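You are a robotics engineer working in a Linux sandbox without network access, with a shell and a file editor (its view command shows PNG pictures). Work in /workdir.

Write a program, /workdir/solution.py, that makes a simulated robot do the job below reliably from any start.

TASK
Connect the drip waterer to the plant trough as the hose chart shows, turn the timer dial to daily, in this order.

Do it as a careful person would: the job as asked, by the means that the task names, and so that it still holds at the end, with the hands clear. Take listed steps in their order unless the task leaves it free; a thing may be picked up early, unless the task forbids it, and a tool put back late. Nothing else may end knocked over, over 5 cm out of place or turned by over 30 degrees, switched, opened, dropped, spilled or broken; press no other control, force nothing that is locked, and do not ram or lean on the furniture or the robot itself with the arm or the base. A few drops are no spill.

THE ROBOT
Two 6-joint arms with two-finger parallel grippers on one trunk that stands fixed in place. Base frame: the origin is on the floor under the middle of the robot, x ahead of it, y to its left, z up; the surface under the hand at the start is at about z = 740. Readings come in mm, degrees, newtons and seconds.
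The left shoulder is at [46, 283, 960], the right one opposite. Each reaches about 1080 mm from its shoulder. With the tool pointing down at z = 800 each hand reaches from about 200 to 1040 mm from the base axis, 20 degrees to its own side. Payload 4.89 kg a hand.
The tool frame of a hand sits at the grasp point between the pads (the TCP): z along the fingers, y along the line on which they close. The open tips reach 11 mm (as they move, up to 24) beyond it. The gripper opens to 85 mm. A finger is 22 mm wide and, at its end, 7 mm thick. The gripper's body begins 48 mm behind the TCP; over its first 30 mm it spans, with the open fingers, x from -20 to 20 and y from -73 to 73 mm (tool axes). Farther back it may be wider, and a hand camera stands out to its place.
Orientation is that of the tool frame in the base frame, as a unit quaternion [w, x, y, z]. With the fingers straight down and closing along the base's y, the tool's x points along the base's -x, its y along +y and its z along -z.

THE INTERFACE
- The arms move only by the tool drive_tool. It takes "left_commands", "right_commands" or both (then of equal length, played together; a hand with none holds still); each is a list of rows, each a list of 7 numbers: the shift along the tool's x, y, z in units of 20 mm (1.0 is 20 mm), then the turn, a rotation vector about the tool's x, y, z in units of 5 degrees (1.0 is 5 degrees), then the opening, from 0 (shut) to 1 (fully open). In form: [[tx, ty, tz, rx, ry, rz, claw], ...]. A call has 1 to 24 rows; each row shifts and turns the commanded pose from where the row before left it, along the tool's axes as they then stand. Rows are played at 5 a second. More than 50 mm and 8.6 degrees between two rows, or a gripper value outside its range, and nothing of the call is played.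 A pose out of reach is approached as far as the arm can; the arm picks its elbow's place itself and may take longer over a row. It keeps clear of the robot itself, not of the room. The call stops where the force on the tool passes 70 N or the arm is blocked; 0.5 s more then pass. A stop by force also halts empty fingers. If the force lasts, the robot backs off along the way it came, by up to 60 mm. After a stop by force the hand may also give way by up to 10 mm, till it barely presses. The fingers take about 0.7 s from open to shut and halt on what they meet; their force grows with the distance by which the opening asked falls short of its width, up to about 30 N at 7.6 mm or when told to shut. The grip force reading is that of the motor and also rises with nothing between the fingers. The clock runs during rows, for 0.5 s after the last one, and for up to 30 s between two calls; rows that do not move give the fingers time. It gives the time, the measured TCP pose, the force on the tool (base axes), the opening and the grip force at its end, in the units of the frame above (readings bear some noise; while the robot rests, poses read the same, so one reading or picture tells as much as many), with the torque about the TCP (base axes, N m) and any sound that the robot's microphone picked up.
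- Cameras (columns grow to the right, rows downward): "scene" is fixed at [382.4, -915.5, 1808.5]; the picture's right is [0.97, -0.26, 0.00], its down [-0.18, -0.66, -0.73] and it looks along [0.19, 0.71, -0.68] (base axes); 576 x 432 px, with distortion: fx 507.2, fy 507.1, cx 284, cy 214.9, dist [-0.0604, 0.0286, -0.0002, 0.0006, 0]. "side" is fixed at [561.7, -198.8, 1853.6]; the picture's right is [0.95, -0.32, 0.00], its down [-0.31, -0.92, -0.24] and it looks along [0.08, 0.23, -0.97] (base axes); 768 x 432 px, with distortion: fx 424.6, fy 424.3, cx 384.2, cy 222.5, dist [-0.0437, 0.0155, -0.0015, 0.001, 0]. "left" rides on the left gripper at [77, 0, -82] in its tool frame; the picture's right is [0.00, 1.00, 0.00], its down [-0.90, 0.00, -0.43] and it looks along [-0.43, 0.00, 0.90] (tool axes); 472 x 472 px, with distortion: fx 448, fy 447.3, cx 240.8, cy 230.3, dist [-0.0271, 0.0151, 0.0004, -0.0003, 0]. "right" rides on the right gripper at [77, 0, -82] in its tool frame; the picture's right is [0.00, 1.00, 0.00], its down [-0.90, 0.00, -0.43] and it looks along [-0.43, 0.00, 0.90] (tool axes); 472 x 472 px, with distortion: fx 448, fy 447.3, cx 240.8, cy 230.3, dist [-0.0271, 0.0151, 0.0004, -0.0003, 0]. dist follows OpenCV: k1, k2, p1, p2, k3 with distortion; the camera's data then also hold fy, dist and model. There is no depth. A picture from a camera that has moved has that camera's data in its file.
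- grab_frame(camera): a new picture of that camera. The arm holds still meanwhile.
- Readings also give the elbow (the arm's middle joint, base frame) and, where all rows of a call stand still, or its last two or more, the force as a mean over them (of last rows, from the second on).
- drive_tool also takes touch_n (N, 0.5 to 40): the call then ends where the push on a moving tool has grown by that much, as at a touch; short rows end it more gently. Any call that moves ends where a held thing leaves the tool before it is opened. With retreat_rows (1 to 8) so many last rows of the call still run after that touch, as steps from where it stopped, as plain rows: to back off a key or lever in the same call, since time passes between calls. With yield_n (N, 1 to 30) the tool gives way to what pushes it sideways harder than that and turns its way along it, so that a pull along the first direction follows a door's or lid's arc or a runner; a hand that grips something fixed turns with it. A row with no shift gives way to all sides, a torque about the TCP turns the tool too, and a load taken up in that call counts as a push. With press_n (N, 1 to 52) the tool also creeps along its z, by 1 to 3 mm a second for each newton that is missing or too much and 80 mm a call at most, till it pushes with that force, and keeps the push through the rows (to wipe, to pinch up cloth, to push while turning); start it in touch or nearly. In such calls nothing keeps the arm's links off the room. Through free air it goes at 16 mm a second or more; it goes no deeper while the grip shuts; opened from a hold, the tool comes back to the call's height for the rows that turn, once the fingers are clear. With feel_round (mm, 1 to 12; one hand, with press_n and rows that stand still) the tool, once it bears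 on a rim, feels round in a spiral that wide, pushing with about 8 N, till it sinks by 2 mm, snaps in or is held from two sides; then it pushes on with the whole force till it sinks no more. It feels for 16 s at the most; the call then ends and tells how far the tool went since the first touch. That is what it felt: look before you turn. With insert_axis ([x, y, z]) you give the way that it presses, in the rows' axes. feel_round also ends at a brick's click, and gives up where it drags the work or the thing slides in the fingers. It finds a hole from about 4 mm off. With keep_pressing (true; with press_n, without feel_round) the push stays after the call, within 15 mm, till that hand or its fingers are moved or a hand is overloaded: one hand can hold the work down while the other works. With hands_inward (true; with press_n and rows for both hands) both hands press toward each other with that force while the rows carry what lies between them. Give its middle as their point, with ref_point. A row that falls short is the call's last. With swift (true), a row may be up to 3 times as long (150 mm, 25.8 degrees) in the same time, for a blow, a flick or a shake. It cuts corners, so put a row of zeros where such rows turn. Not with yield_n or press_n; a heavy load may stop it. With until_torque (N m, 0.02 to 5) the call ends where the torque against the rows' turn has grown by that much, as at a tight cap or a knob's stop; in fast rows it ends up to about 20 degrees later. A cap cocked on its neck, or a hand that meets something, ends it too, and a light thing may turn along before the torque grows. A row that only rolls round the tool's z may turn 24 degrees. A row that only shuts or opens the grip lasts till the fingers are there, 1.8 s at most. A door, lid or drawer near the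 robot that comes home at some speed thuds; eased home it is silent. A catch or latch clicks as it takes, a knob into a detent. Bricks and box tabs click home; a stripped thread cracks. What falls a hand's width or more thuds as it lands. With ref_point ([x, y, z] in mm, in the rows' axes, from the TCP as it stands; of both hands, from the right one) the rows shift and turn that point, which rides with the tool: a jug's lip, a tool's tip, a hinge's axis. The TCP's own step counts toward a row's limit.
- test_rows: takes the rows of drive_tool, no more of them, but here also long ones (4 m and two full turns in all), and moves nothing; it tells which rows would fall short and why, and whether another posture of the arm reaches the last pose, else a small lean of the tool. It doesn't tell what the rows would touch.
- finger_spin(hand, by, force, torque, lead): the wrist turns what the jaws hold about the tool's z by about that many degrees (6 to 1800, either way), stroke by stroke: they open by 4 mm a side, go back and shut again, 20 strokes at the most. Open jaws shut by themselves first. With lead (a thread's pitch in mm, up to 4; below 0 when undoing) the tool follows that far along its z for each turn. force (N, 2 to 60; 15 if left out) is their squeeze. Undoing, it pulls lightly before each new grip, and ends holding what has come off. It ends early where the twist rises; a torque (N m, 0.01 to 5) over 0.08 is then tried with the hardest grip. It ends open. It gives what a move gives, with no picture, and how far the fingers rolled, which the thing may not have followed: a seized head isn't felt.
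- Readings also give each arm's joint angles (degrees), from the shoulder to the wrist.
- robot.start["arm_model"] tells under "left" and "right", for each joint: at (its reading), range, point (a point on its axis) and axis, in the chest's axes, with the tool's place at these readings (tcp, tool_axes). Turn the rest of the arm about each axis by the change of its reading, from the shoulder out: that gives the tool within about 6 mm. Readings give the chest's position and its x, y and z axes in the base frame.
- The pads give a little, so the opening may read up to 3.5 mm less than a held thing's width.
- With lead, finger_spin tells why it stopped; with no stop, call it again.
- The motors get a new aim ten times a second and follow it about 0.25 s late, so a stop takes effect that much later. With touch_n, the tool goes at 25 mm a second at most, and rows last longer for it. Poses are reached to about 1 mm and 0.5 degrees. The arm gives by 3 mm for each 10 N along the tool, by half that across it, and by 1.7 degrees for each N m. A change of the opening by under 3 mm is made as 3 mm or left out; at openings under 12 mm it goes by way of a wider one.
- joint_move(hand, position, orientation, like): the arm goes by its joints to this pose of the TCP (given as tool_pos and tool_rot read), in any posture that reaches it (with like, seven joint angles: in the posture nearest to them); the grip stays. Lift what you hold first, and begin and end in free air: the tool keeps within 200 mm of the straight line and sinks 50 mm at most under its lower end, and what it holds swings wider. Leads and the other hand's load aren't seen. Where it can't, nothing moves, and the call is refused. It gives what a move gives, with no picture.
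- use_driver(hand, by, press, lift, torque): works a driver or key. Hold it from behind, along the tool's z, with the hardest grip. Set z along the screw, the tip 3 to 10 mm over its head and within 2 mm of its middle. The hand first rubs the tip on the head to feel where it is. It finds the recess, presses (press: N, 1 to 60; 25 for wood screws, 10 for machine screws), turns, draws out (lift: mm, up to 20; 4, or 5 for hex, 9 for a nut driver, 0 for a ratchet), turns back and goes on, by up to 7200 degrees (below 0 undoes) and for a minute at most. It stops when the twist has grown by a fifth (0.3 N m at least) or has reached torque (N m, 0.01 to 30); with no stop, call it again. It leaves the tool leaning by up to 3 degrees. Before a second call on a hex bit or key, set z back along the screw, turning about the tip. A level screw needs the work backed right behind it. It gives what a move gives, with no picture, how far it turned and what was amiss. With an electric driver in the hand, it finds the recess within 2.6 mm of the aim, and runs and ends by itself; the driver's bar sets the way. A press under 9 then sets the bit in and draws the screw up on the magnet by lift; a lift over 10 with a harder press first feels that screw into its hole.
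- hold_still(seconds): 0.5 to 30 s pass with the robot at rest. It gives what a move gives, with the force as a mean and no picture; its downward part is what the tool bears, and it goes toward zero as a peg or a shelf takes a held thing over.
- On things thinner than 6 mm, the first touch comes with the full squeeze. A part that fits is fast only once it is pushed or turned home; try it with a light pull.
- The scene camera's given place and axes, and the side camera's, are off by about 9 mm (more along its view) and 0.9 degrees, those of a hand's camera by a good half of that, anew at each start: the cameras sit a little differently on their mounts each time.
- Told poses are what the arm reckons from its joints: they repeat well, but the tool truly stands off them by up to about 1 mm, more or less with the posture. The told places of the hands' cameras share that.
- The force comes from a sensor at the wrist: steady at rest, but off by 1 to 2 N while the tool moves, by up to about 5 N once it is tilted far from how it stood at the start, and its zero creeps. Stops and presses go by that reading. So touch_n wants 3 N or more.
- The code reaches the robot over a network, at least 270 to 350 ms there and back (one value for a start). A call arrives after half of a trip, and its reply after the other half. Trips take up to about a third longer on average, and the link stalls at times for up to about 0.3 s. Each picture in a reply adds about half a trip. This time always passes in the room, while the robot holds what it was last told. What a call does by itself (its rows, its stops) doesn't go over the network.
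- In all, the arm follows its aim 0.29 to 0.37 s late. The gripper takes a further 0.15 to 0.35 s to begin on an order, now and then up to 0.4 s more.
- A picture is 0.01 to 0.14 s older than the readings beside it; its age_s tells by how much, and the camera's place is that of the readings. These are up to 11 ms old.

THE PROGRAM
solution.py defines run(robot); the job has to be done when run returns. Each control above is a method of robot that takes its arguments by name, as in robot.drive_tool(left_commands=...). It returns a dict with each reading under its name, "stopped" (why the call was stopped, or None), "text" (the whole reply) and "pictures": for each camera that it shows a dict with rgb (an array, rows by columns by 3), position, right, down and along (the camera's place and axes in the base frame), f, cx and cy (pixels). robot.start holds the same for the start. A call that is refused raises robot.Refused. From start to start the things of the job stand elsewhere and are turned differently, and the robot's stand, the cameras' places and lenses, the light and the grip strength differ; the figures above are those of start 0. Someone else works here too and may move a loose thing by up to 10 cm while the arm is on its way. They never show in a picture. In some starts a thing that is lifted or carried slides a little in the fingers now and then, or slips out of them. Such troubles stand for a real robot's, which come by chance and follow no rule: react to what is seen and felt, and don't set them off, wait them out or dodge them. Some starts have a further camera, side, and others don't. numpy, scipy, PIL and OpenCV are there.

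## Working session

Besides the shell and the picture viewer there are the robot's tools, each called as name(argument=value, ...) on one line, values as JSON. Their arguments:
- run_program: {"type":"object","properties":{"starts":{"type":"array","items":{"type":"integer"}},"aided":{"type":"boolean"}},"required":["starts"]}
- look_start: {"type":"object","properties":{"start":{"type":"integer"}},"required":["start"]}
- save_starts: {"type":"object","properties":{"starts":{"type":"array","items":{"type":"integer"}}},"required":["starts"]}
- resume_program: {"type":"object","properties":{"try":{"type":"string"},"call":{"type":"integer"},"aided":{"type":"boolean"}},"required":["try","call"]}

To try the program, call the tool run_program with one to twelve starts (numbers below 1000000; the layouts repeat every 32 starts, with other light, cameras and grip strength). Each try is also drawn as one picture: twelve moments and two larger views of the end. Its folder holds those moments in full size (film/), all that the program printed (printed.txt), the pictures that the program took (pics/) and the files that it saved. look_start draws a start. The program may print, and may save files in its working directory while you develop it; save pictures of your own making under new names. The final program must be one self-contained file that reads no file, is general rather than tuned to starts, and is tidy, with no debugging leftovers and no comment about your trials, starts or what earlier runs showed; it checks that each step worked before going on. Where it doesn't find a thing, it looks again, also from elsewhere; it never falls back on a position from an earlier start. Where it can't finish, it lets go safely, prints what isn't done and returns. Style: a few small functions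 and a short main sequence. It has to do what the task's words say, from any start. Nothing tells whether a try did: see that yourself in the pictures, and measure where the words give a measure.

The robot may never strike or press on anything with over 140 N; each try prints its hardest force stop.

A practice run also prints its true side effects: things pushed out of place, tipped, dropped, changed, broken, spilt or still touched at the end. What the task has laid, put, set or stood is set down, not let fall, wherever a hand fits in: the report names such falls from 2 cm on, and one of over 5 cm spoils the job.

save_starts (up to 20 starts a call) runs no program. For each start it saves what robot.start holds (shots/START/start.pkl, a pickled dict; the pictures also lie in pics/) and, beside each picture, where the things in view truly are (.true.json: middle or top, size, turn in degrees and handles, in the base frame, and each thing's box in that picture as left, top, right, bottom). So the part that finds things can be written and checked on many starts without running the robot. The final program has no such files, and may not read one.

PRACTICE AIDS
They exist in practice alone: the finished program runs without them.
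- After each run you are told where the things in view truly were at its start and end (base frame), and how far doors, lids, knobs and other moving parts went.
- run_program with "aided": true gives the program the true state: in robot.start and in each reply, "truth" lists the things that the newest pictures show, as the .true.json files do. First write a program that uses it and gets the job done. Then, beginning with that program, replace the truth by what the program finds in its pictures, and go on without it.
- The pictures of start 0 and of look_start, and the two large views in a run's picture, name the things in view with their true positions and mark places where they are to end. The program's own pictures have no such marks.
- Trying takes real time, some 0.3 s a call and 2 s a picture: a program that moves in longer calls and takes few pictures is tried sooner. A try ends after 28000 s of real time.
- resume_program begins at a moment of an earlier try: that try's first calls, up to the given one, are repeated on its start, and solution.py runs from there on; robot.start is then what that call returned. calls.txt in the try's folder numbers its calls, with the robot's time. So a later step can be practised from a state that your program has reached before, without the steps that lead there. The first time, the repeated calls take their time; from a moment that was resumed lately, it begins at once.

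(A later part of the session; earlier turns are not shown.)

```bash
cd /workdir && wc -l main.py && sed -n 1,420p main.py
```

```text
1184 main.py
"""Connects the drip waterer to the plant trough as the hose chart shows, then sets the timer to daily.

Lengths are in mm and angles in degrees. A hand's pose is [x, y, z, heading, tilt, roll]: the point between
its finger tips, the level direction it faces (its camera trails behind), how far the fingers point that
way and how far the hand leans to its right. Hands and things on the bench have the axes ahead, left and up.
"""
import itertools
from collections import Counter
from dataclasses import dataclass, field

import cv2
import numpy as np
from scipy.optimize import least_squares, minimize
from scipy.spatial import cKDTree
from scipy.spatial.transform import Rotation

CHART = {"yellow": ("LOW", "IVY"), "red": ("MID", "FERN"), "blue": ("HIGH", "MOSS")}
PORTS = {"LOW": 62.0, "MID": 0.0, "HIGH": -62.0, "FERN": 95.0, "MOSS": 0.0, "IVY": -95.0}  # left of the middle
PAINTS = {"red": (-1, 9, 0.40), "yellow": (47, 8, 0.42), "blue": (222, 12, 0.38),
          "green": (139, 15, 0.22), "clay": (17, 7, 0.30)}  # hue, its tolerance, least saturation

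BENCH = 740.0
PORT_HEIGHT = 38.0
DIAL = np.array([42.0, 24.0, 149.0])  # top of the dial's bar, from the foot of the waterer's face
RADIUS = 7.5  # of a connector's body
NOSE_TIP, BODY_FRONT = 25.5, 12.5  # ahead of a connector's middle
HOSE_RADIUS = 3.2
TIP = 24.0  # finger tips beyond the TCP
WIDE, NARROW = 85.0, 25.0  # openings for looking and for reaching down
FINGERS = 18.0  # room that the two fingers take beside the opening
CARRY = BENCH + 51.0  # tips pass over plugged connectors
SAFE = BENCH + 185.0  # tips pass over the waterer and the plants
FIRM = 245.0  # so far before the devices there is surely still bench
UP = np.array([0.0, 0.0, 1.0])


class Trouble(Exception):
    """A step did not work out."""


# ---------------------------------------------------------------- geometry

def axes_of(heading):
    return Rotation.from_euler("z", heading, degrees=True).as_matrix()


def pose_at(point, heading, tilt=0.0, roll=0.0):
    return np.r_[point, heading, tilt, roll]


def hand_axes(pose):
    return Rotation.from_euler("ZX", pose[[3, 5]], degrees=True).as_matrix()


def tool_axes(poses):
    return Rotation.from_euler("ZXY", poses[..., [3, 5, 4]] * [1, 1, -1] + [0, 0, 180], degrees=True).as_matrix()


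def wrist_of(pose):
    return pose[:3] - 266 * tool_axes(pose)[:, 2]


def bearing(vector):
    return np.degrees(np.arctan2(vector[1], vector[0]))


def wrap(angle, about=0.0, period=360.0):
    return (angle - about + period / 2) % period - period / 2 + about


def shifted(pose, ahead=0.0, left=0.0, up=0.0):
    return np.r_[pose[:3] + hand_axes(pose) @ [ahead, left, up], pose[3:]]


def displaced(pose, shift, turn=0.0):
    """The pose, moved over the bench and turned about the upright."""
    return pose + np.r_[shift[:2], 0, turn, 0, 0]


def at_height(pose, z):
    return np.r_[pose[:2], z, pose[3:]]


def steps_along(path, stride, swing):
    """The poses after the first of a path, cut into steps of at most this length and turn."""
    steps = []
    for a, b in zip(path, path[1:]):
        count = int(np.ceil(max(np.linalg.norm((b - a)[:3]) / stride, np.linalg.norm((b - a)[3:]) / swing, 1)))
        steps += list(np.linspace(a, b, count + 1)[1:])
    return np.array(steps)


def corners(box):
    return np.array(list(itertools.product(*box)), float)


def box_distance(points, box):
    box = np.asarray(box, float)
    beyond = np.maximum(box[:, 0] - points, points - box[:, 1])
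    return np.linalg.norm(np.maximum(beyond, 0), axis=-1) + np.minimum(beyond.max(-1), 0)


def prism(*sections):
    """Corners of an eight-sided bar along the first axis, from (place, half width) pairs."""
    angles = np.radians(np.arange(22.5, 360, 45))
    ring = np.c_[np.zeros(8), np.cos(angles), np.sin(angles)] / np.cos(angles[0])
    return np.vstack([ring * half + [place, 0, 0] for place, half in sections])


def connector_edges():
    """Rows of points on the edges of a connector that show from above and behind."""
    rings = prism((NOSE_TIP, 2.75), (BODY_FRONT, RADIUS), (-11.5, RADIUS), (-13.5, 5.6), (-23.5, 3.9)).reshape(-1, 8, 3)
    ends = [(ring[i], ring[i + 1]) for ring in rings for i in range(3)] + list(zip(rings[1, :4], rings[2, :4]))
    return np.array([np.linspace(a, b, 11)[2:-2] for a, b in ends])


def gripper_shell():
    """Points on the half opened gripper and its camera, from the finger tips, in tool axes."""
    pad = 19.0
    profiles = [[(11, pad + 7, 0), (11, pad + 14, -7), (11, pad + 14, -36), (15, pad + 31, -44), (12, 69, -92),
                 (12, 69, -104), (27, 30, -126), (27, 30, -230)],
                [(11, pad, 0), (18, 20, -62), (20, 20, -104), (38, 0, -126), (38, 0, -230)]]
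    shell = [np.linspace(a, b, 6) * [x, y, 1] for line in profiles for a, b in zip(line, line[1:])
             for x in (1, -1) for y in (1, -1)]
    return np.vstack(shell + [corners([(-56, -44), (-16, 16), (-150, -108)]),
                              corners([(66, 88, 100), (-17, 17), (-140, -110)])])


CONNECTOR = (prism((-14.5, 6.0), (-13.0, RADIUS), (BODY_FRONT, RADIUS)), prism((-24.5, 3.6), (-14.0, 4.4)))
EDGES, SHELL = connector_edges(), gripper_shell()


@dataclass
class Device:
    """The waterer or the trough. Its origin is the foot of the middle of the face with the ports."""
    name: str
    paint: str
    painted: list  # boxes whose outline shows the paint
    solids: list  # boxes to keep clear of
    ports: dict  # hose colour: port name
    place: np.ndarray = None  # x, y, heading
    outward: float = 1.0  # 1 if it stands left of the other device, else -1
    clicked: set = field(default_factory=set)
    tries: Counter = field(default_factory=Counter)  # per hose colour
    misses: Counter = field(default_factory=Counter)  # failed tries in a row

    def world(self, points, place=None):
        x, y, heading = self.place if place is None else place
        return np.asarray(points, float) @ axes_of(heading).T + [x, y, BENCH]

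    def local(self, points):
        return (points - self.world([0, 0, 0])) @ axes_of(self.place[2])

    def port(self, colour, out=0.0, place=None):
        return self.world([-out, PORTS[self.ports[colour]], PORT_HEIGHT], place)

    def distance(self, points):
        plugs = [[(-60, 0), PORTS[self.ports[colour]] + np.array([-8, 8]), (0, 46)] for colour in self.clicked]
        local = self.local(points)
        return np.min([box_distance(local, box) for box in self.solids + plugs], axis=0)


def make_devices():
    waterer = Device("waterer", "green", [[(2, 108), (-98, 98), (130, 131)]],
                     [[(0, 110), (-100, 100), (-50, 130)], [(21, 63), (3, 45), (0, 150)]],
                     {colour: names[0] for colour, names in CHART.items()})
    trough = Device("trough", "clay", [[(3, 113), (-150, 150), (0, 85)], [(0, 116), (-153, 153), (85, 95)]],
                    [[(-3, 113), (-153, 153), (-50, 96)], [(12, 113), (-150, 150), (0, 140)],
                     [(28, 113), (-150, 150), (0, 151)]],
                    {colour: names[1] for colour, names in CHART.items()})
    return waterer, trough


def other_than(device, devices):
    return next(other for other in devices if other is not device)


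def bench_heading(devices):
    """The way from the robot's side of the bench to the devices."""
    first, second = (device.place[:2] for device in devices)
    return wrap(bearing(first - second) + 90, bearing(first + second), 180.0)


def depth(points, devices):
    """How far the points lie before the line through the devices' faces."""
    return (devices[0].place[:2] - points[..., :2]) @ axes_of(bench_heading(devices))[:2, 0]


def clearance(poses, devices):
    """The least distance of the gripper from the devices over these poses."""
    poses = np.atleast_2d(poses)
    points = (tool_axes(poses) @ SHELL.T).transpose(0, 2, 1) + poses[:, None, :3]
    return min(device.distance(points).min() for device in devices)


def finger_room(pose, obstacles, span=NARROW + FINGERS, gap=0.0):
    """The distance of the nearest obstacle point from the patch of bench that the fingers span, less a gap."""
    local = np.abs((obstacles - pose[:3]) @ axes_of(pose[3]))[:, :2]
    return box_distance(local, [(-12, 12), ((gap or -span) / 2, span / 2)]).min(initial=100.0)


# ---------------------------------------------------------------- seeing

class View:
    """A picture with its camera, corrected by the camera's error on its mount."""

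    def __init__(self, picture, mount=np.zeros(6), opening=None):
        self.picture, self.opening = picture, opening
        told = np.array([picture["right"], picture["down"], picture["along"]], float)
        self.place = np.asarray(picture["position"], float) + mount[:3] @ told
        self.axes = Rotation.from_rotvec(mount[3:], degrees=True).as_matrix() @ told
        self.focal = np.array([picture["f"], picture.get("fy", picture["f"])], float)
        self.centre = np.array([picture["cx"], picture["cy"]], float)
        self.distortion = np.asarray(picture.get("dist", np.zeros(5)), float)
        self.hsv = None

    def project(self, points):
        seen = (np.asarray(points, float) - self.place) @ self.axes.T
        x, y = np.moveaxis(np.clip(seen[..., :2] / np.maximum(seen[..., 2:], 1.0), -4, 4), -1, 0)
        k1, k2, p1, p2, k3 = self.distortion
        r2 = np.minimum(x * x + y * y, 1.5)
        scale = 1 + r2 * (k1 + r2 * (k2 + r2 * k3))
        return np.stack([x * scale + 2 * p1 * x * y + p2 * (r2 + 2 * x * x),
                         y * scale + 2 * p2 * x * y + p1 * (r2 + 2 * y * y)], -1) * self.focal + self.centre

    def cast(self, pixels, z):
        """Where the pixels' rays meet the level plane at this height."""
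        flat = (np.asarray(pixels, float).reshape(-1, 1, 2) - self.centre) / self.focal
        if not len(flat):
            return np.zeros((0, 3))
        flat = cv2.undistortPoints(flat, np.eye(3), self.distortion).reshape(-1, 2)
        rays = np.c_[flat, np.ones(len(flat))] @ self.axes
        return self.place + rays * ((z - self.place[2]) / np.minimum(rays[:, 2:], -1e-3))

    def mask(self, paint, saturation=None):
        """Pixels of this paint, after balancing the light on the picture's grey parts."""
        if self.hsv is None:
            rgb = cv2.GaussianBlur(self.picture["rgb"].astype(np.float32), (0, 0), 0.6) + 1
            top = rgb.max(2)
            grey = rgb[(np.ptp(rgb, axis=2) < 0.27 * top) & (top > 60) & (top < 250)]
            cast = 3 * np.median(grey / grey.sum(1, keepdims=True), axis=0) if len(grey) else np.ones(3)
            self.hsv = cv2.cvtColor((rgb / cast / 255).astype(np.float32), cv2.COLOR_RGB2HSV)
        hue, tolerance, least = PAINTS[paint]
        return ((np.abs(wrap(self.hsv[..., 0] - hue)) < tolerance) & (self.hsv[..., 1] > (saturation or least))
                & (self.hsv[..., 2] > 0.1)).astype(np.uint8)

    def shows(self, pixels, margin=3):
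        """Which pixels lie within the picture and off the hand's own fingers."""
        column, row = np.moveaxis(np.asarray(pixels, float), -1, 0)
        rows, columns = self.picture["rgb"].shape[:2]
        inside = (np.minimum(column, row) >= margin) & (column < columns - margin) & (row < rows - margin)
        if self.opening is None:
            return inside
        gap = 3.3 * self.opening / 2 - 25 + np.maximum(row - 400, 0) * 0.5 * (self.opening > 60)
        return inside & ((row < (285 if self.opening > 60 else 255)) | (np.abs(column - self.centre[0]) < gap))

    def covered(self, points):
        """The mask of the convex outline of these points."""
        mask = np.zeros(self.picture["rgb"].shape[:2], np.uint8)
        return cv2.fillConvexPoly(mask, cv2.convexHull(np.round(self.project(points)).astype(np.int32)), 1)

    def fill(self, paint, points):
        """The share of the outline of these points that shows the paint, if only palely."""
        covered = self.covered(points)
        return (self.mask(paint, 0.3) & covered).sum() / max(covered.sum(), 1)

    def sample(self, points):
        """The brightness at a grid of points."""
        pixels = self.project(points).astype(np.float32)
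        return cv2.remap(self.picture["rgb"].astype(np.float32).mean(2), pixels, None, cv2.INTER_LINEAR)


def beyond_outline(pixels, vertices):
    """The pixels' signed distance from the convex outline of the vertices."""
    hull = vertices[cv2.convexHull(vertices.astype(np.float32), returnPoints=False).ravel()]
    edges = np.roll(hull, -1, axis=0) - hull
    normals = edges[:, ::-1] * [1, -1] / np.maximum(np.linalg.norm(edges, axis=1, keepdims=True), 1e-9)
    return (pixels @ normals.T - (hull * normals).sum(1)).max(1)


def fit_outline(view, edge, solids, start, spread):
    """Fits the outline of solids(values) to a mask's edge pixels, gently held to the start by the spread.

    Where the view may be cut off, the pixels only have to lie within the outline.
    Returns the values and which of the pixels agree with them."""
    floor = np.where(view.shows(edge), -np.inf, 0)

    def misfit(values):
        return np.maximum(np.min([beyond_outline(edge, view.project(s)) for s in solids(values)], axis=0) + 0.5, floor)

    def residuals(change, scale):
        error = misfit(start + change * spread)
        return np.r_[np.sign(error) * scale * np.sqrt(np.log1p((error / scale) ** 2)) / 2, change]

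    change = np.zeros(len(start))
    for scale in (8.0, 1.2):
        change = least_squares(residuals, change, args=(scale,), max_nfev=40, xtol=1e-4, ftol=1e-4).x
    return start + change * spread, np.abs(misfit(start + change * spread)) < 2.5


def blobs(mask, least):
    """The edge pixels of the mask's blobs of at least this area, the largest first."""
    contours = cv2.findContours(mask, cv2.RETR_EXTERNAL, cv2.CHAIN_APPROX_NONE)[0]
    contours = sorted((c for c in contours if cv2.contourArea(c) >= least), key=cv2.contourArea, reverse=True)
    return [contour[:, 0].astype(float) for contour in contours]


def paint_blobs(view, device):
    return blobs(cv2.morphologyEx(view.mask(device.paint), cv2.MORPH_OPEN, np.ones((2, 2), np.uint8)), 60)


def footprint(view, edge, device):
    """The middle and the area of a blob, taken to lie at the height of the device's paint."""
    z = BENCH + np.mean([box[2] for box in device.painted])
    moments = cv2.moments(cv2.convexHull(view.cast(edge, z)[:, :2].astype(np.float32)))
    area = max(moments["m00"], 1e-6)
    return np.array([moments["m10"], moments["m01"]]) / area, area


def likely_spots(views, device):
    """Places within reach where the pictures show the device's paint, the best match in size first."""
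    size = np.prod(np.ptp(device.painted[-1], axis=1)[:2]) * (1 + np.ptp(np.array(device.painted)[:, 2]) / 200)
    spots = [footprint(view, edge, device) for view in views for edge in paint_blobs(view, device)]
    spots = [(abs(np.log(area / size)), spot) for spot, area in spots if spot[0] > 300 and np.hypot(*spot) < 1200]
    return [spot for misfit, spot in sorted(spots, key=lambda item: item[0]) if misfit < 2]


def locate_device(view, device):
    """Updates the device's place from its outline; false where the picture does not bear it out."""
    edges = paint_blobs(view, device)
    if not edges:
        return False
    edge = edges[0][beyond_outline(edges[0], edges[0]) > -1.5]
    if view.shows(edge).sum() < 150:
        return False
    shape = np.vstack([corners(box) for box in device.painted])
    middle = footprint(view, edges[0], device)[0]
    headings = device.place[2] + np.array([0, -35, 35])
    for start in [device.place] + [np.r_[middle - 55 * axes_of(h)[:2, 0], h] for h in headings]:
        place, agree = fit_outline(view, edge, lambda p: [device.world(shape + p[3] * UP, p[:3])], np.r_[start, 0],
                                   np.array([30.0, 30.0, 15.0, 1.0]))
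        if agree[view.shows(edge)].mean() > 0.7:
            print('   locate', device.name, place.round(1), 'moved', (place[:3] - device.place).round(1), round(agree.mean(), 2), len(edge))  #D
            device.place = place[:3]
            return True
    print('   locate FAILED', device.name, round(agree.mean(), 2))  #D
    return False


def find_hole(view, device, colour, reach):
    """The pixel of a port's open hole within reach of its expected place, or None."""
    grain, half = 0.4, 14
    span = np.arange(-half - int(reach / grain), half + int(reach / grain) + 1) * grain
    face = np.stack(np.meshgrid(span, span), -1) @ axes_of(device.place[2])[:, 1:].T + device.port(colour)
    patch = view.sample(face)
    radius = np.hypot(*np.mgrid[-half:half + 1, -half:half + 1]) * grain
    match = cv2.matchTemplate(patch, np.clip((radius - 3.0) / 1.5, 0, 1).astype(np.float32), cv2.TM_CCOEFF_NORMED)
    row, column = np.unravel_index(np.argmax(match), match.shape)
    found = patch[row:row + 2 * half + 1, column:column + 2 * half + 1]
    dark, light = found[radius < 2].mean(), np.median(found[(radius > 5) & (radius < 6.5)])
    print('   hole', device.ports[colour], round(float(match.max()), 2), round(float(dark / max(light, 1)), 2), span[[column + half, row + half]].round(1))  #D
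    points = face[row:row + 2 * half + 1, column:column + 2 * half + 1]
    if match.max() < 0.7 or dark >= 0.65 * light or found.min() <= 0:
        return None
    weight = np.clip(0.75 * light + 0.25 * dark - found, 0, 0.5 * (light - dark)) * (radius < 5.2)
    return view.project((points * weight[..., None]).sum((0, 1)) / weight.sum())


def bench_mask(view, colour, devices):
    """Pixels of a hose's colour that lie on the bench before or beside the devices, not on the chart."""
    mask = view.mask(colour)
    for device in devices:
        mask &= 1 - view.covered(device.world(np.vstack([corners(box) for box in device.solids]).clip([-9, -999, 0])))
    behind = depth(view.cast(np.c_[columns, rows], BENCH), devices) < -130
    mask[rows[behind], columns[behind]] = 0
    return mask


def hose_points(view, mask):
    rows, columns = np.nonzero(cv2.morphologyEx(mask, cv2.MORPH_OPEN, np.ones((2, 2), np.uint8)))
    return view.cast(np.c_[columns, rows], BENCH + HOSE_RADIUS)


def connector_solids(middle, heading, pitch=0.0):
    axes = Rotation.from_euler("ZY", [heading, -pitch], degrees=True).as_matrix()
    return [solid @ axes.T + middle for solid in CONNECTOR]


def connector_edge(view, mask, middle, heading, slack):
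    """The mask's edge pixels round a connector's body."""
    edge = np.vstack([np.zeros((0, 2))] + blobs(mask, 20))
    body = view.project(connector_solids(middle, heading)[0])
    return edge[beyond_outline(edge, body) < slack * view.focal[0] / np.linalg.norm(middle - view.place)]


def find_connectors(view, mask):
    """Connectors that lie on the bench, as (x, y, heading of the nose): thick ends of the hose."""
    z = BENCH + RADIUS
    points = view.cast(np.c_[columns, rows], z)
    thickness = np.zeros(mask.shape, np.float32)
    thickness[rows, columns] = (points - view.place) @ view.axes[2] / view.focal[0]
    thickness *= cv2.distanceTransform(mask, cv2.DIST_L2, cv2.DIST_MASK_PRECISE) - 0.5
    found = []
    for core in blobs((thickness > 5.2).astype(np.uint8), 0):
        core = view.cast(core, z)
        middle = core.mean(0)
        distance = np.linalg.norm(points - middle, axis=1)
        tail = points[(distance > 21) & (distance < 32)]
        if len(tail) < 10 or np.linalg.norm(core - middle, axis=1).max() > 17:
            continue
        start = np.r_[middle[:2], bearing(middle - tail.mean(0))]
        edge = connector_edge(view, mask, middle, start[2], 6.0)
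        if len(edge) < 20:
            continue
        place, agree = fit_outline(view, edge, lambda p: connector_solids([*p[:2], z], p[2]), start,
                                   np.array([5.0, 5.0, 20.0]))
        body = connector_solids([*place[:2], z], place[2])[0]
        filled = mask[view.covered(body) > 0].mean() if view.shows(view.project(body), 0).all() else 0
```

```bash
cd /workdir && sed -n 420,830p main.py
```

```text
        filled = mask[view.covered(body) > 0].mean() if view.shows(view.project(body), 0).all() else 0
        print('   connector', place.round(1), round(agree.mean(), 2), round(float(filled), 2))  #D
        if agree.mean() > 0.65 and filled > 0.75 and all(np.hypot(*(place - p)[:2]) > 10 for p in found):
            found.append(place)
    return found


def held_connector(view, pose, colour, expected):
    """How a connector sits in the fingers: its middle ahead, left and up of the tips, and its pitch.

    It is fitted by the contrast across its edges, as its glossy sides mirror the colours round it."""
    image = cv2.GaussianBlur(np.sqrt(view.picture["rgb"].astype(np.float32)), (0, 0), 0.6)
    weights = np.r_[[0.5] * 3, [1.5] * 3, np.ones(len(EDGES) - 6)]  # the port's hole can pass for the nose

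    def fit(seats):
        seats = np.atleast_2d(seats)
        pitched = Rotation.from_euler("y", -seats[:, 3:], degrees=True).as_matrix()
        points = np.einsum("sij,epj->sepi", pitched, EDGES) + seats[:, None, None, :3]
        pixels = view.project(points @ hand_axes(pose).T + pose[:3])
        across = (pixels[:, :, -1:] - pixels[:, :, :1])[..., ::-1] * [1, -1]
        across /= np.linalg.norm(across, axis=-1, keepdims=True)
        sides = [cv2.remap(image, side.reshape(len(seats), -1, 2).astype(np.float32), None, cv2.INTER_LINEAR)
                 for side in (pixels + across, pixels - across)]
        contrast = np.linalg.norm((sides[0] - sides[1]).reshape(*pixels.shape[:3], 3).mean(2), axis=-1)
        return np.average(np.log1p(contrast), 1, weights) - (((seats - expected) / [25, 15, 10, 55]) ** 2).sum(1)

    grid = corners([np.arange(-8, 8, 0.25), np.arange(-1.5, 2, 0.5), [0], np.arange(-18, 19, 2)]) + expected
    start = grid[np.argmax(fit(grid))]
    simplex = start + np.vstack([np.zeros(4), np.diag([0.3, 0.3, 0.3, 1.0])])
    best = minimize(lambda seat: -fit(seat)[0], start, method="Nelder-Mead", options={"initial_simplex": simplex})
    body = connector_solids(shifted(pose, *best.x[:3])[:3], pose[3], best.x[3])[0]
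    print('   held', colour, 'expected', expected.round(1), 'seat', best.x.round(1), round(-best.fun, 2), round(float(np.median(fit(grid))), 2), view.fill(colour, body).round(2))  #D
    if view.fill(colour, body) < 0.45 or -best.fun < 0.45:
        raise Trouble(f"the {colour} connector does not sit straight in the fingers")
    return best.x


def in_port(view, device, colour):
    """Whether the hose's connector shows at its port; where that is out of sight, whether it has clicked."""
    body = connector_solids(device.port(colour, BODY_FRONT + 2), device.place[2])[0]
    print('   in_port', colour, view.shows(view.project(body)).all(), view.fill(colour, body).round(2))  #D
    return view.fill(colour, body) > 0.5 or (colour in device.clicked and not view.shows(view.project(body)).all())


def dial_setting(view, waterer):
    """The dial's middle, and how far its red mark is turned clockwise from OFF."""
    top = waterer.world(DIAL)
    near = view.covered(top + prism((0, 27))[:, [1, 2, 0]])
    marks = blobs(view.mask("red") & near, 30)
    if not marks:
        raise Trouble("the dial's mark is not in sight")
    middle, sides, angle = cv2.minAreaRect(view.cast(marks[0], top[2])[:, :2].astype(np.float32))
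    pointing = wrap(angle + 90 * (sides[1] > sides[0]), bearing(middle - top[:2]), 180.0)
    print('   dial', (np.r_[middle, top[2]] - top) @ axes_of(pointing), sides, wrap(waterer.place[2] + 90 - pointing))  #D
    return top, wrap(waterer.place[2] + 90 - pointing)


# ---------------------------------------------------------------- moving

class Hand:
    """One arm with its gripper and camera."""

    def __init__(self, robot, side):
        self.robot, self.side, self.reading = robot, side, robot.start
        self.base = (np.array(robot.start["arm_model"][side]["point"][0]) + robot.start["chest position"])[:2]
        self.mount = np.zeros(6)
        self.opening, self.heading = WIDE, 0.0
        self.origin = None  # where it took what it holds
        self.idle = False  # its camera could not be calibrated

    def __getitem__(self, name):
        return np.array(self.reading[f"{self.side}_{name}"], float)

    def axes(self):
        return Rotation.from_quat(np.roll(self["tool_rot"], -1)).as_matrix()

    def pose(self):
        heading, roll, pitch = Rotation.from_matrix(self.axes()).as_euler("ZXY", degrees=True)
        return pose_at(self["tool_pos"] + TIP * self.axes()[:, 2], wrap(heading, self.heading), wrap(180 - pitch), roll)

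    def rows(self, steps):
        place, axes, rows = self["tool_pos"], self.axes(), []
        for step, turned in zip(steps, tool_axes(steps)):
            tcp = step[:3] - TIP * turned[:, 2]
            turn = Rotation.from_matrix(axes.T @ turned).as_rotvec(degrees=True)
            rows.append([*((tcp - place) @ axes / 20).tolist(), *(turn / 5).tolist(), self.opening / WIDE])
            place, axes = tcp, turned
        return rows

    def still(self, count):
        return [[0.0] * 6 + [self.opening / WIDE]] * count

    def drive(self, rows, **options):
        """Plays the rows; returns why they were stopped, or None."""
        for first in range(0, len(rows), 24):
            self.reading = self.robot.drive_tool(**{f"{self.side}_commands": rows[first:first + 24]}, **options)
            extra = [l for l in self.reading['text'].split('\n') if not l.startswith(('left_', 'right_', 'left j', 'right j', 'clock', 'chest', 'stops so'))]  #D
            if extra and ('changed by as much' not in str(extra) or 5 < options.get('touch_n', 0) < 12) and extra != ['heard: snap']: print('      ', self.reading['clock'], self.side, self.pose().round(1), self['wrist_force'], str(extra)[:150])  #D
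            if self.reading["stopped"]:
                break
        self.heading = wrap(self.pose()[3], self.heading)
        return self.reading["stopped"]

    def move(self, *path, stride=40.0, swing=7.0, **options):
        """Goes through the poses in straight lines."""
        steps = steps_along([self.pose(), *path], stride, swing)
        for part in np.array_split(steps, int(np.ceil(len(steps) / 24))):
            rows, self.heading = self.rows(part), part[len(part) // 2, 3]
            stopped = self.drive(rows, **options)
            if stopped:
                raise Trouble(stopped)
        miss = np.abs(self.pose() - path[-1])
        if miss[:3].max() > 6 or miss[3:].max() > 4:
            raise Trouble(f"the {self.side} hand fell short")

    def way_to(self, pose):
        """The way to a pose over the top of all that stands on the bench, and round the arm's own base."""
        rise, above = (at_height(end, max(end[2], SAFE)) for end in (self.pose(), pose))
        between = np.linspace(rise, above, 2 + min(int(np.hypot(*(above - rise)[:2]) / 100), 4))[1:-1]
        return [rise, *map(self.within_reach, between), above, pose]

    def go(self, pose):
        """Takes the way over the top, and comes down warily."""
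        self.move(*self.way_to(pose)[:-1])
        if pose[2] < SAFE:
            self.move(pose, stride=8.0, touch_n=8)

    def reaches(self, *path):
        """Whether the arm can follow the path with a little reach to spare."""
        path = [path[0], *(displaced(pose, 0.015 * (pose[:2] - self.base)) for pose in path[1:])]
        steps = steps_along([self.pose(), *path], 900.0, 60.0)
        reply = self.robot.test_rows(**{f"{self.side}_commands": self.rows(steps)})
        if f"{self.side} hand would fall short" in reply: print('   test', self.side, np.round(path[-1]), reply['text'].split('(')[1][:70])  #D
        return f"{self.side} hand would fall short" not in reply

    def grip(self, opening):
        self.opening = opening
        self.drive(self.still(2))
        return self["grip_width"]

    def holds(self):
        return self.opening == 0 and self["grip_width"] > 2

    def sink(self, pose):
        """Sinks to the pose, slowly at the end, unless it touches something first; returns the height it got to."""
        steps = [steps_along([self.pose(), shifted(pose, up=8)], 4.0, 7.0), steps_along([shifted(pose, up=8), pose], 1, 7)]
        self.drive(self.rows(np.vstack(steps)), touch_n=4)
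        return self.pose()[2]

    def look(self):
        return View(self.robot.grab_frame(camera=self.side)["pictures"][self.side], self.mount, self.opening)

    def strain(self, point):
        """How far a point lies from where this arm works best."""
        return abs(np.hypot(*(point[:2] - self.base)) - 580)

    def folded(self, pose):
        """Whether, low over the bench, the wrist would come too near to the robot's body."""
        return np.hypot(*(wrist_of(pose)[:2] - self.base)) < 280

    def within_reach(self, pose):
        """The pose, drawn to where the arm is neither stretched out nor folded up."""
        wrist = wrist_of(pose)
        offset = wrist[:2] - self.base
        most = 90 + np.sqrt(max(790 ** 2 - (wrist[2] - 960) ** 2, 0))
        return displaced(pose, offset * (np.clip(np.hypot(*offset), 330, most) / np.hypot(*offset) - 1))

    def make_way(self, point):
        """Waits high up near its own base, swung outward as far as it takes to be clear of the point."""
        for angle in np.sign(self.base[1]) * np.array([10, 40, 70]):
            pose = shifted(pose_at([*self.base, BENCH + 420], angle), 340)
            if np.hypot(*(pose[:2] - point[:2])) > 520:
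                break
        if np.linalg.norm((self.pose() - pose)[:3]) > 20:
            self.go(pose)


def hands_for(hands, point):
    return sorted((hand for hand in hands if not hand.idle), key=lambda hand: hand.strain(point))


def clear_for(hand, hands, point):
    for other in hands:
        if other is not hand:
            other.make_way(point)


def look_down(hands, point, heading, tilt=-10.0, height=460.0):
    """A picture from straight above the point by the hand that is best placed, or None if none gets there."""
    pose = pose_at([*point[:2], BENCH + height], heading, tilt)
    pose[:3] += tool_axes(pose) @ [-77, 0, 82 + TIP]
    for hand in hands_for(hands, pose):
        clear_for(hand, hands, pose)
        if hand.reaches(*hand.way_to(hand.within_reach(pose))):
            hand.opening = WIDE
            hand.go(hand.within_reach(pose))
            return hand.look()
    return None


# ---------------------------------------------------------------- finding the things

def search_device(hands, device, spots, heading):
    """Looks at the likely spots, then over the whole bench, till the device is found."""
    sweep = [np.array([x, y]) for x in (650.0, 850.0) for y in (250.0, -100.0, -450.0, -750.0)]
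    spots = spots[:3] + sweep
    for _ in range(16):
        if not spots:
            break
        ahead = axes_of(heading)[:2, 0]
        spot = spots.pop(0)
        view = look_down(hands, spot - 190 * ahead, heading)
        if view is None:
            continue
        device.place = np.r_[spot - 55 * ahead, heading]
        if locate_device(view, device):
            return
        spots = [seen for seen in likely_spots([view], device)[:1] if np.hypot(*(seen - spot)) > 50] + spots
    raise Trouble(f"the {device.name} was not found")


def relocate(hands, view, device, devices):
    """Updates the device's place from the picture; if it is not there, searches for it and breaks off the step."""
    if view is None or not locate_device(view, device):
        spots = likely_spots([view], device)[:1] if view else []
        search_device(hands, device, spots + [device.world([55, 0, 0])[:2]], bench_heading(devices))
        raise Trouble(f"the {device.name} was not where it had been")


def find_devices(robot, hands, devices):
    views = [View(picture) for picture in robot.start["pictures"].values()]
    spots = [likely_spots(views, device) for device in devices]
    heading = 0.0
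    if all(spots):
        first, second = (found[0] for found in spots)
        heading = wrap(bearing(first - second) + 90, bearing(first + second), 180.0)
    for device, found in zip(devices, spots):
        search_device(hands, device, found, heading)
    for device in devices:
        device.outward = -np.sign(device.local(other_than(device, devices).world([0, 0, 0]))[1])


def calibrate(hand, hands, device, devices):
    """Finds how the hand's camera sits on its mount, from several pictures of a device's ports."""
    clear_for(hand, hands, device.place)
    sightings = []
    for turn, out, height, tilt in ((0, 130, 260, 5), (30, 85, 185, 15), (-30, 85, 185, 15), (0, 60, 80, 20)):
        pose = shifted(pose_at(device.world([0, 0, height]), device.place[2] + turn, tilt), -out)
        if clearance(pose, devices) > 25 and hand.reaches(*hand.way_to(pose)):
            hand.go(pose)
            view = hand.look()
            holes = {colour: find_hole(view, device, colour, 20.0) for colour in CHART}
            sightings += [(view.picture, colour, pixel) for colour, pixel in holes.items() if pixel is not None]
    if len(sightings) < 6:
        raise Trouble(f"the ports of the {device.name} were not seen")

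    def residuals(values):
        errors = [View(picture, values[:6]).project(device.port(colour, place=values[6:])) - pixel
                  for picture, colour, pixel in sightings]
        return np.r_[np.ravel(errors) / 0.5, values[:3] / [4, 4, 8], values[3:6] / 0.4]

    fit = least_squares(residuals, np.r_[np.zeros(6), device.place], loss="soft_l1", f_scale=2.0)
    print('CALIB', hand.side, fit.x.round(2), 'was', device.place.round(1), len(sightings), 'rms', np.sqrt(np.mean(fit.fun[:-6] ** 2)).round(2) / 2)  #D
    hand.mount, device.place = fit.x[:6], fit.x[6:]


def prepare(hand, hands, devices):
    """Calibrates a hand at the device on its side. If that fails for one hand, the other works alone."""
    device = max(devices, key=lambda device: device.place[1] * hand.base[1])
    for _ in range(2):
        try:
            return calibrate(hand, hands, device, devices)
        except Trouble as trouble:
            print(f"Looking again: {trouble}.")
            search_device(hands, device, [device.world([55, 0, 0])[:2]], bench_heading(devices))
    hand.idle = True
    if all(other.idle for other in hands):
        raise Trouble("neither hand's camera could be calibrated")


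@dataclass
class Hose:
    points: np.ndarray = field(default_factory=lambda: np.zeros((0, 3)))
    end: np.ndarray = None  # x, y and heading of its loose connector on the side in question
    in_port: bool = False


def loose_end(view, mask, colour, device, devices):
    """The connector in the picture that belongs into this device, or None."""
    other = other_than(device, devices)
    ends = find_connectors(view, mask)
    if colour in other.clicked:
        plugged = view.cast(view.project(other.port(colour, BODY_FRONT)), BENCH + RADIUS)[0]
        ends = [end for end in ends if np.hypot(*(end - plugged)[:2]) > 30]
    else:
        ends = [end for end in ends if np.hypot(*(end - device.place)[:2]) < np.hypot(*(end - other.place)[:2]) + 150]
    return min(ends, key=lambda end: np.hypot(*(end - device.place)[:2]), default=None)


def look_before(hands, device, devices, out, aside, turn, tilt):
    """A picture from above the bench before the device, or None."""
    heading = bench_heading(devices)
    point = device.world([0, 0, 0]) + axes_of(heading) @ [-out, aside * device.outward, 0]
    return look_down(hands, point, heading + turn * device.outward, tilt)


def survey(hands, device, devices):
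    """Looks at the device and the hoses before it, from more places while loose ends are missing."""
    view = look_before(hands, device, devices, 160, 40, 0, -10)
    relocate(hands, view, device, devices)
    hoses = {colour: Hose(in_port=in_port(view, device, colour)) for colour in CHART}
    device.clicked = {colour for colour in device.clicked if hoses[colour].in_port}
    loose = [colour for colour in CHART if not hoses[colour].in_port]
    for elsewhere in (None, (130, 90, 90, -5), (230, -80, 0, -15)):
        view = look_before(hands, device, devices, *elsewhere) if elsewhere else view
        for colour, hose in hoses.items() if view else ():
            mask = bench_mask(view, colour, devices)
            hose.points = np.vstack([hose.points, hose_points(view, mask)])
            if colour in loose and hose.end is None:
                hose.end = loose_end(view, mask, colour, device, devices)
        seen = [hoses[colour].end is not None for colour in loose]
        if all(seen) or (elsewhere and any(seen)):
            break
    return hoses


def other_hoses(hoses, colour):
    return np.vstack([hose.points for name, hose in hoses.items() if name != colour])


# ---------------------------------------------------------------- picking up and carrying

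def grasp_pose(place, tilt, about):
    """The pose in which the lowest corner of the fingers meets the bench beside a thing at (x, y, heading)."""
    return pose_at([*place[:2], BENCH + 11 * abs(np.sin(np.radians(tilt)))], wrap(place[2], about), tilt)


def connector_grasp(end, tilt, about):
    return shifted(grasp_pose(end, tilt, about), -3.5)


def look_closely(hand, pose, colour, devices, opening=NARROW):
    """Hovers over a grasp; returns the picture, the mask of this hose and the points of the others."""
    hand.opening = opening
    hand.go(shifted(pose, up=60))
    view = hand.look()
    others = np.vstack([hose_points(view, bench_mask(view, name, devices)) for name in CHART if name != colour])
    return view, bench_mask(view, colour, devices), others


def close_on(hand, least):
    """Shuts the fingers on a connector or a hose, which has to be at least this thick."""
    hand.origin = hand.pose()
    held = hand.grip(0.0)
    print('   held width', held)  #D
    if not least - 3.5 < held < 2 * RADIUS + 2:
        hand.grip(NARROW + 5)
        raise Trouble("the grasp missed")


def pinch(hand, grasp, least):
    """Feels for the bench, and takes what lies on it between the fingers."""
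    hand.move(shifted(grasp, up=17), stride=15.0)
    touched = hand.sink(shifted(grasp, up=-4))
    print('   pinch: touched', round(touched - grasp[2], 1))  #D
    if touched > grasp[2] + 3.5:
        raise Trouble("the fingers came down on something")
    hand.move(at_height(grasp, max(touched, grasp[2] - 1) + 1.5))
    close_on(hand, least)


def low_path(hand, start, goal, devices):
    """A way at carrying height that keeps the hand and a held connector clear of the devices, or None."""
    def gap(pose):
        nose = shifted(pose, NOSE_TIP + 3, up=12)[:3]
        return min(clearance(pose, devices), *(device.distance(nose) for device in devices))

    start, goal = (at_height(end, CARRY + 0.25 * abs(end[5])) for end in (start, goal))
    least = min(12.0, gap(start) - 1, gap(goal) - 1)
    bench = axes_of(bench_heading(devices))[:2, :2]
    lasts = (0, 0), (-40, 0), (-30, 35), (-30, -35), (-70, 50), (-70, -50)
    for last, first in itertools.product(lasts, (0, -30, 30, -60, -110)):
        path = [start, displaced(start, bench @ [first, 0]), displaced(goal, bench @ last), goal]
        if all(not hand.folded(step) and gap(step) > least for step in steps_along(path, 15.0, 8.0)):
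            return path
    return None


def carry(hand, goal, devices):
    """Carries a hose low over the others to above the goal, and stops where it snags."""
    path = low_path(hand, hand.pose(), goal, devices)
    if path is None:
        raise Trouble("there is no clear way for the hose")
    hand.move(*path, stride=12.0, swing=5.0, touch_n=9)


def set_down(hand):
    """Sets down what the hand holds, and lifts the open fingers."""
    pose = hand.pose()
    if hand.holds() and pose[2] > BENCH + 10:
        hand.sink(shifted(grasp_pose(pose[[0, 1, 3]], pose[4], pose[3]), up=1.5))
    if hand.opening == 0:
        hand.grip(NARROW)
    hand.move(hand.way_to(hand.pose())[0], stride=25.0)


def put_back(hand, devices):
    """Carries what the hand holds back to where it was taken."""
    if hand.holds() and np.hypot(*(hand.pose() - hand.origin)[:2]) > 5:
        carry(hand, hand.origin, devices)
```

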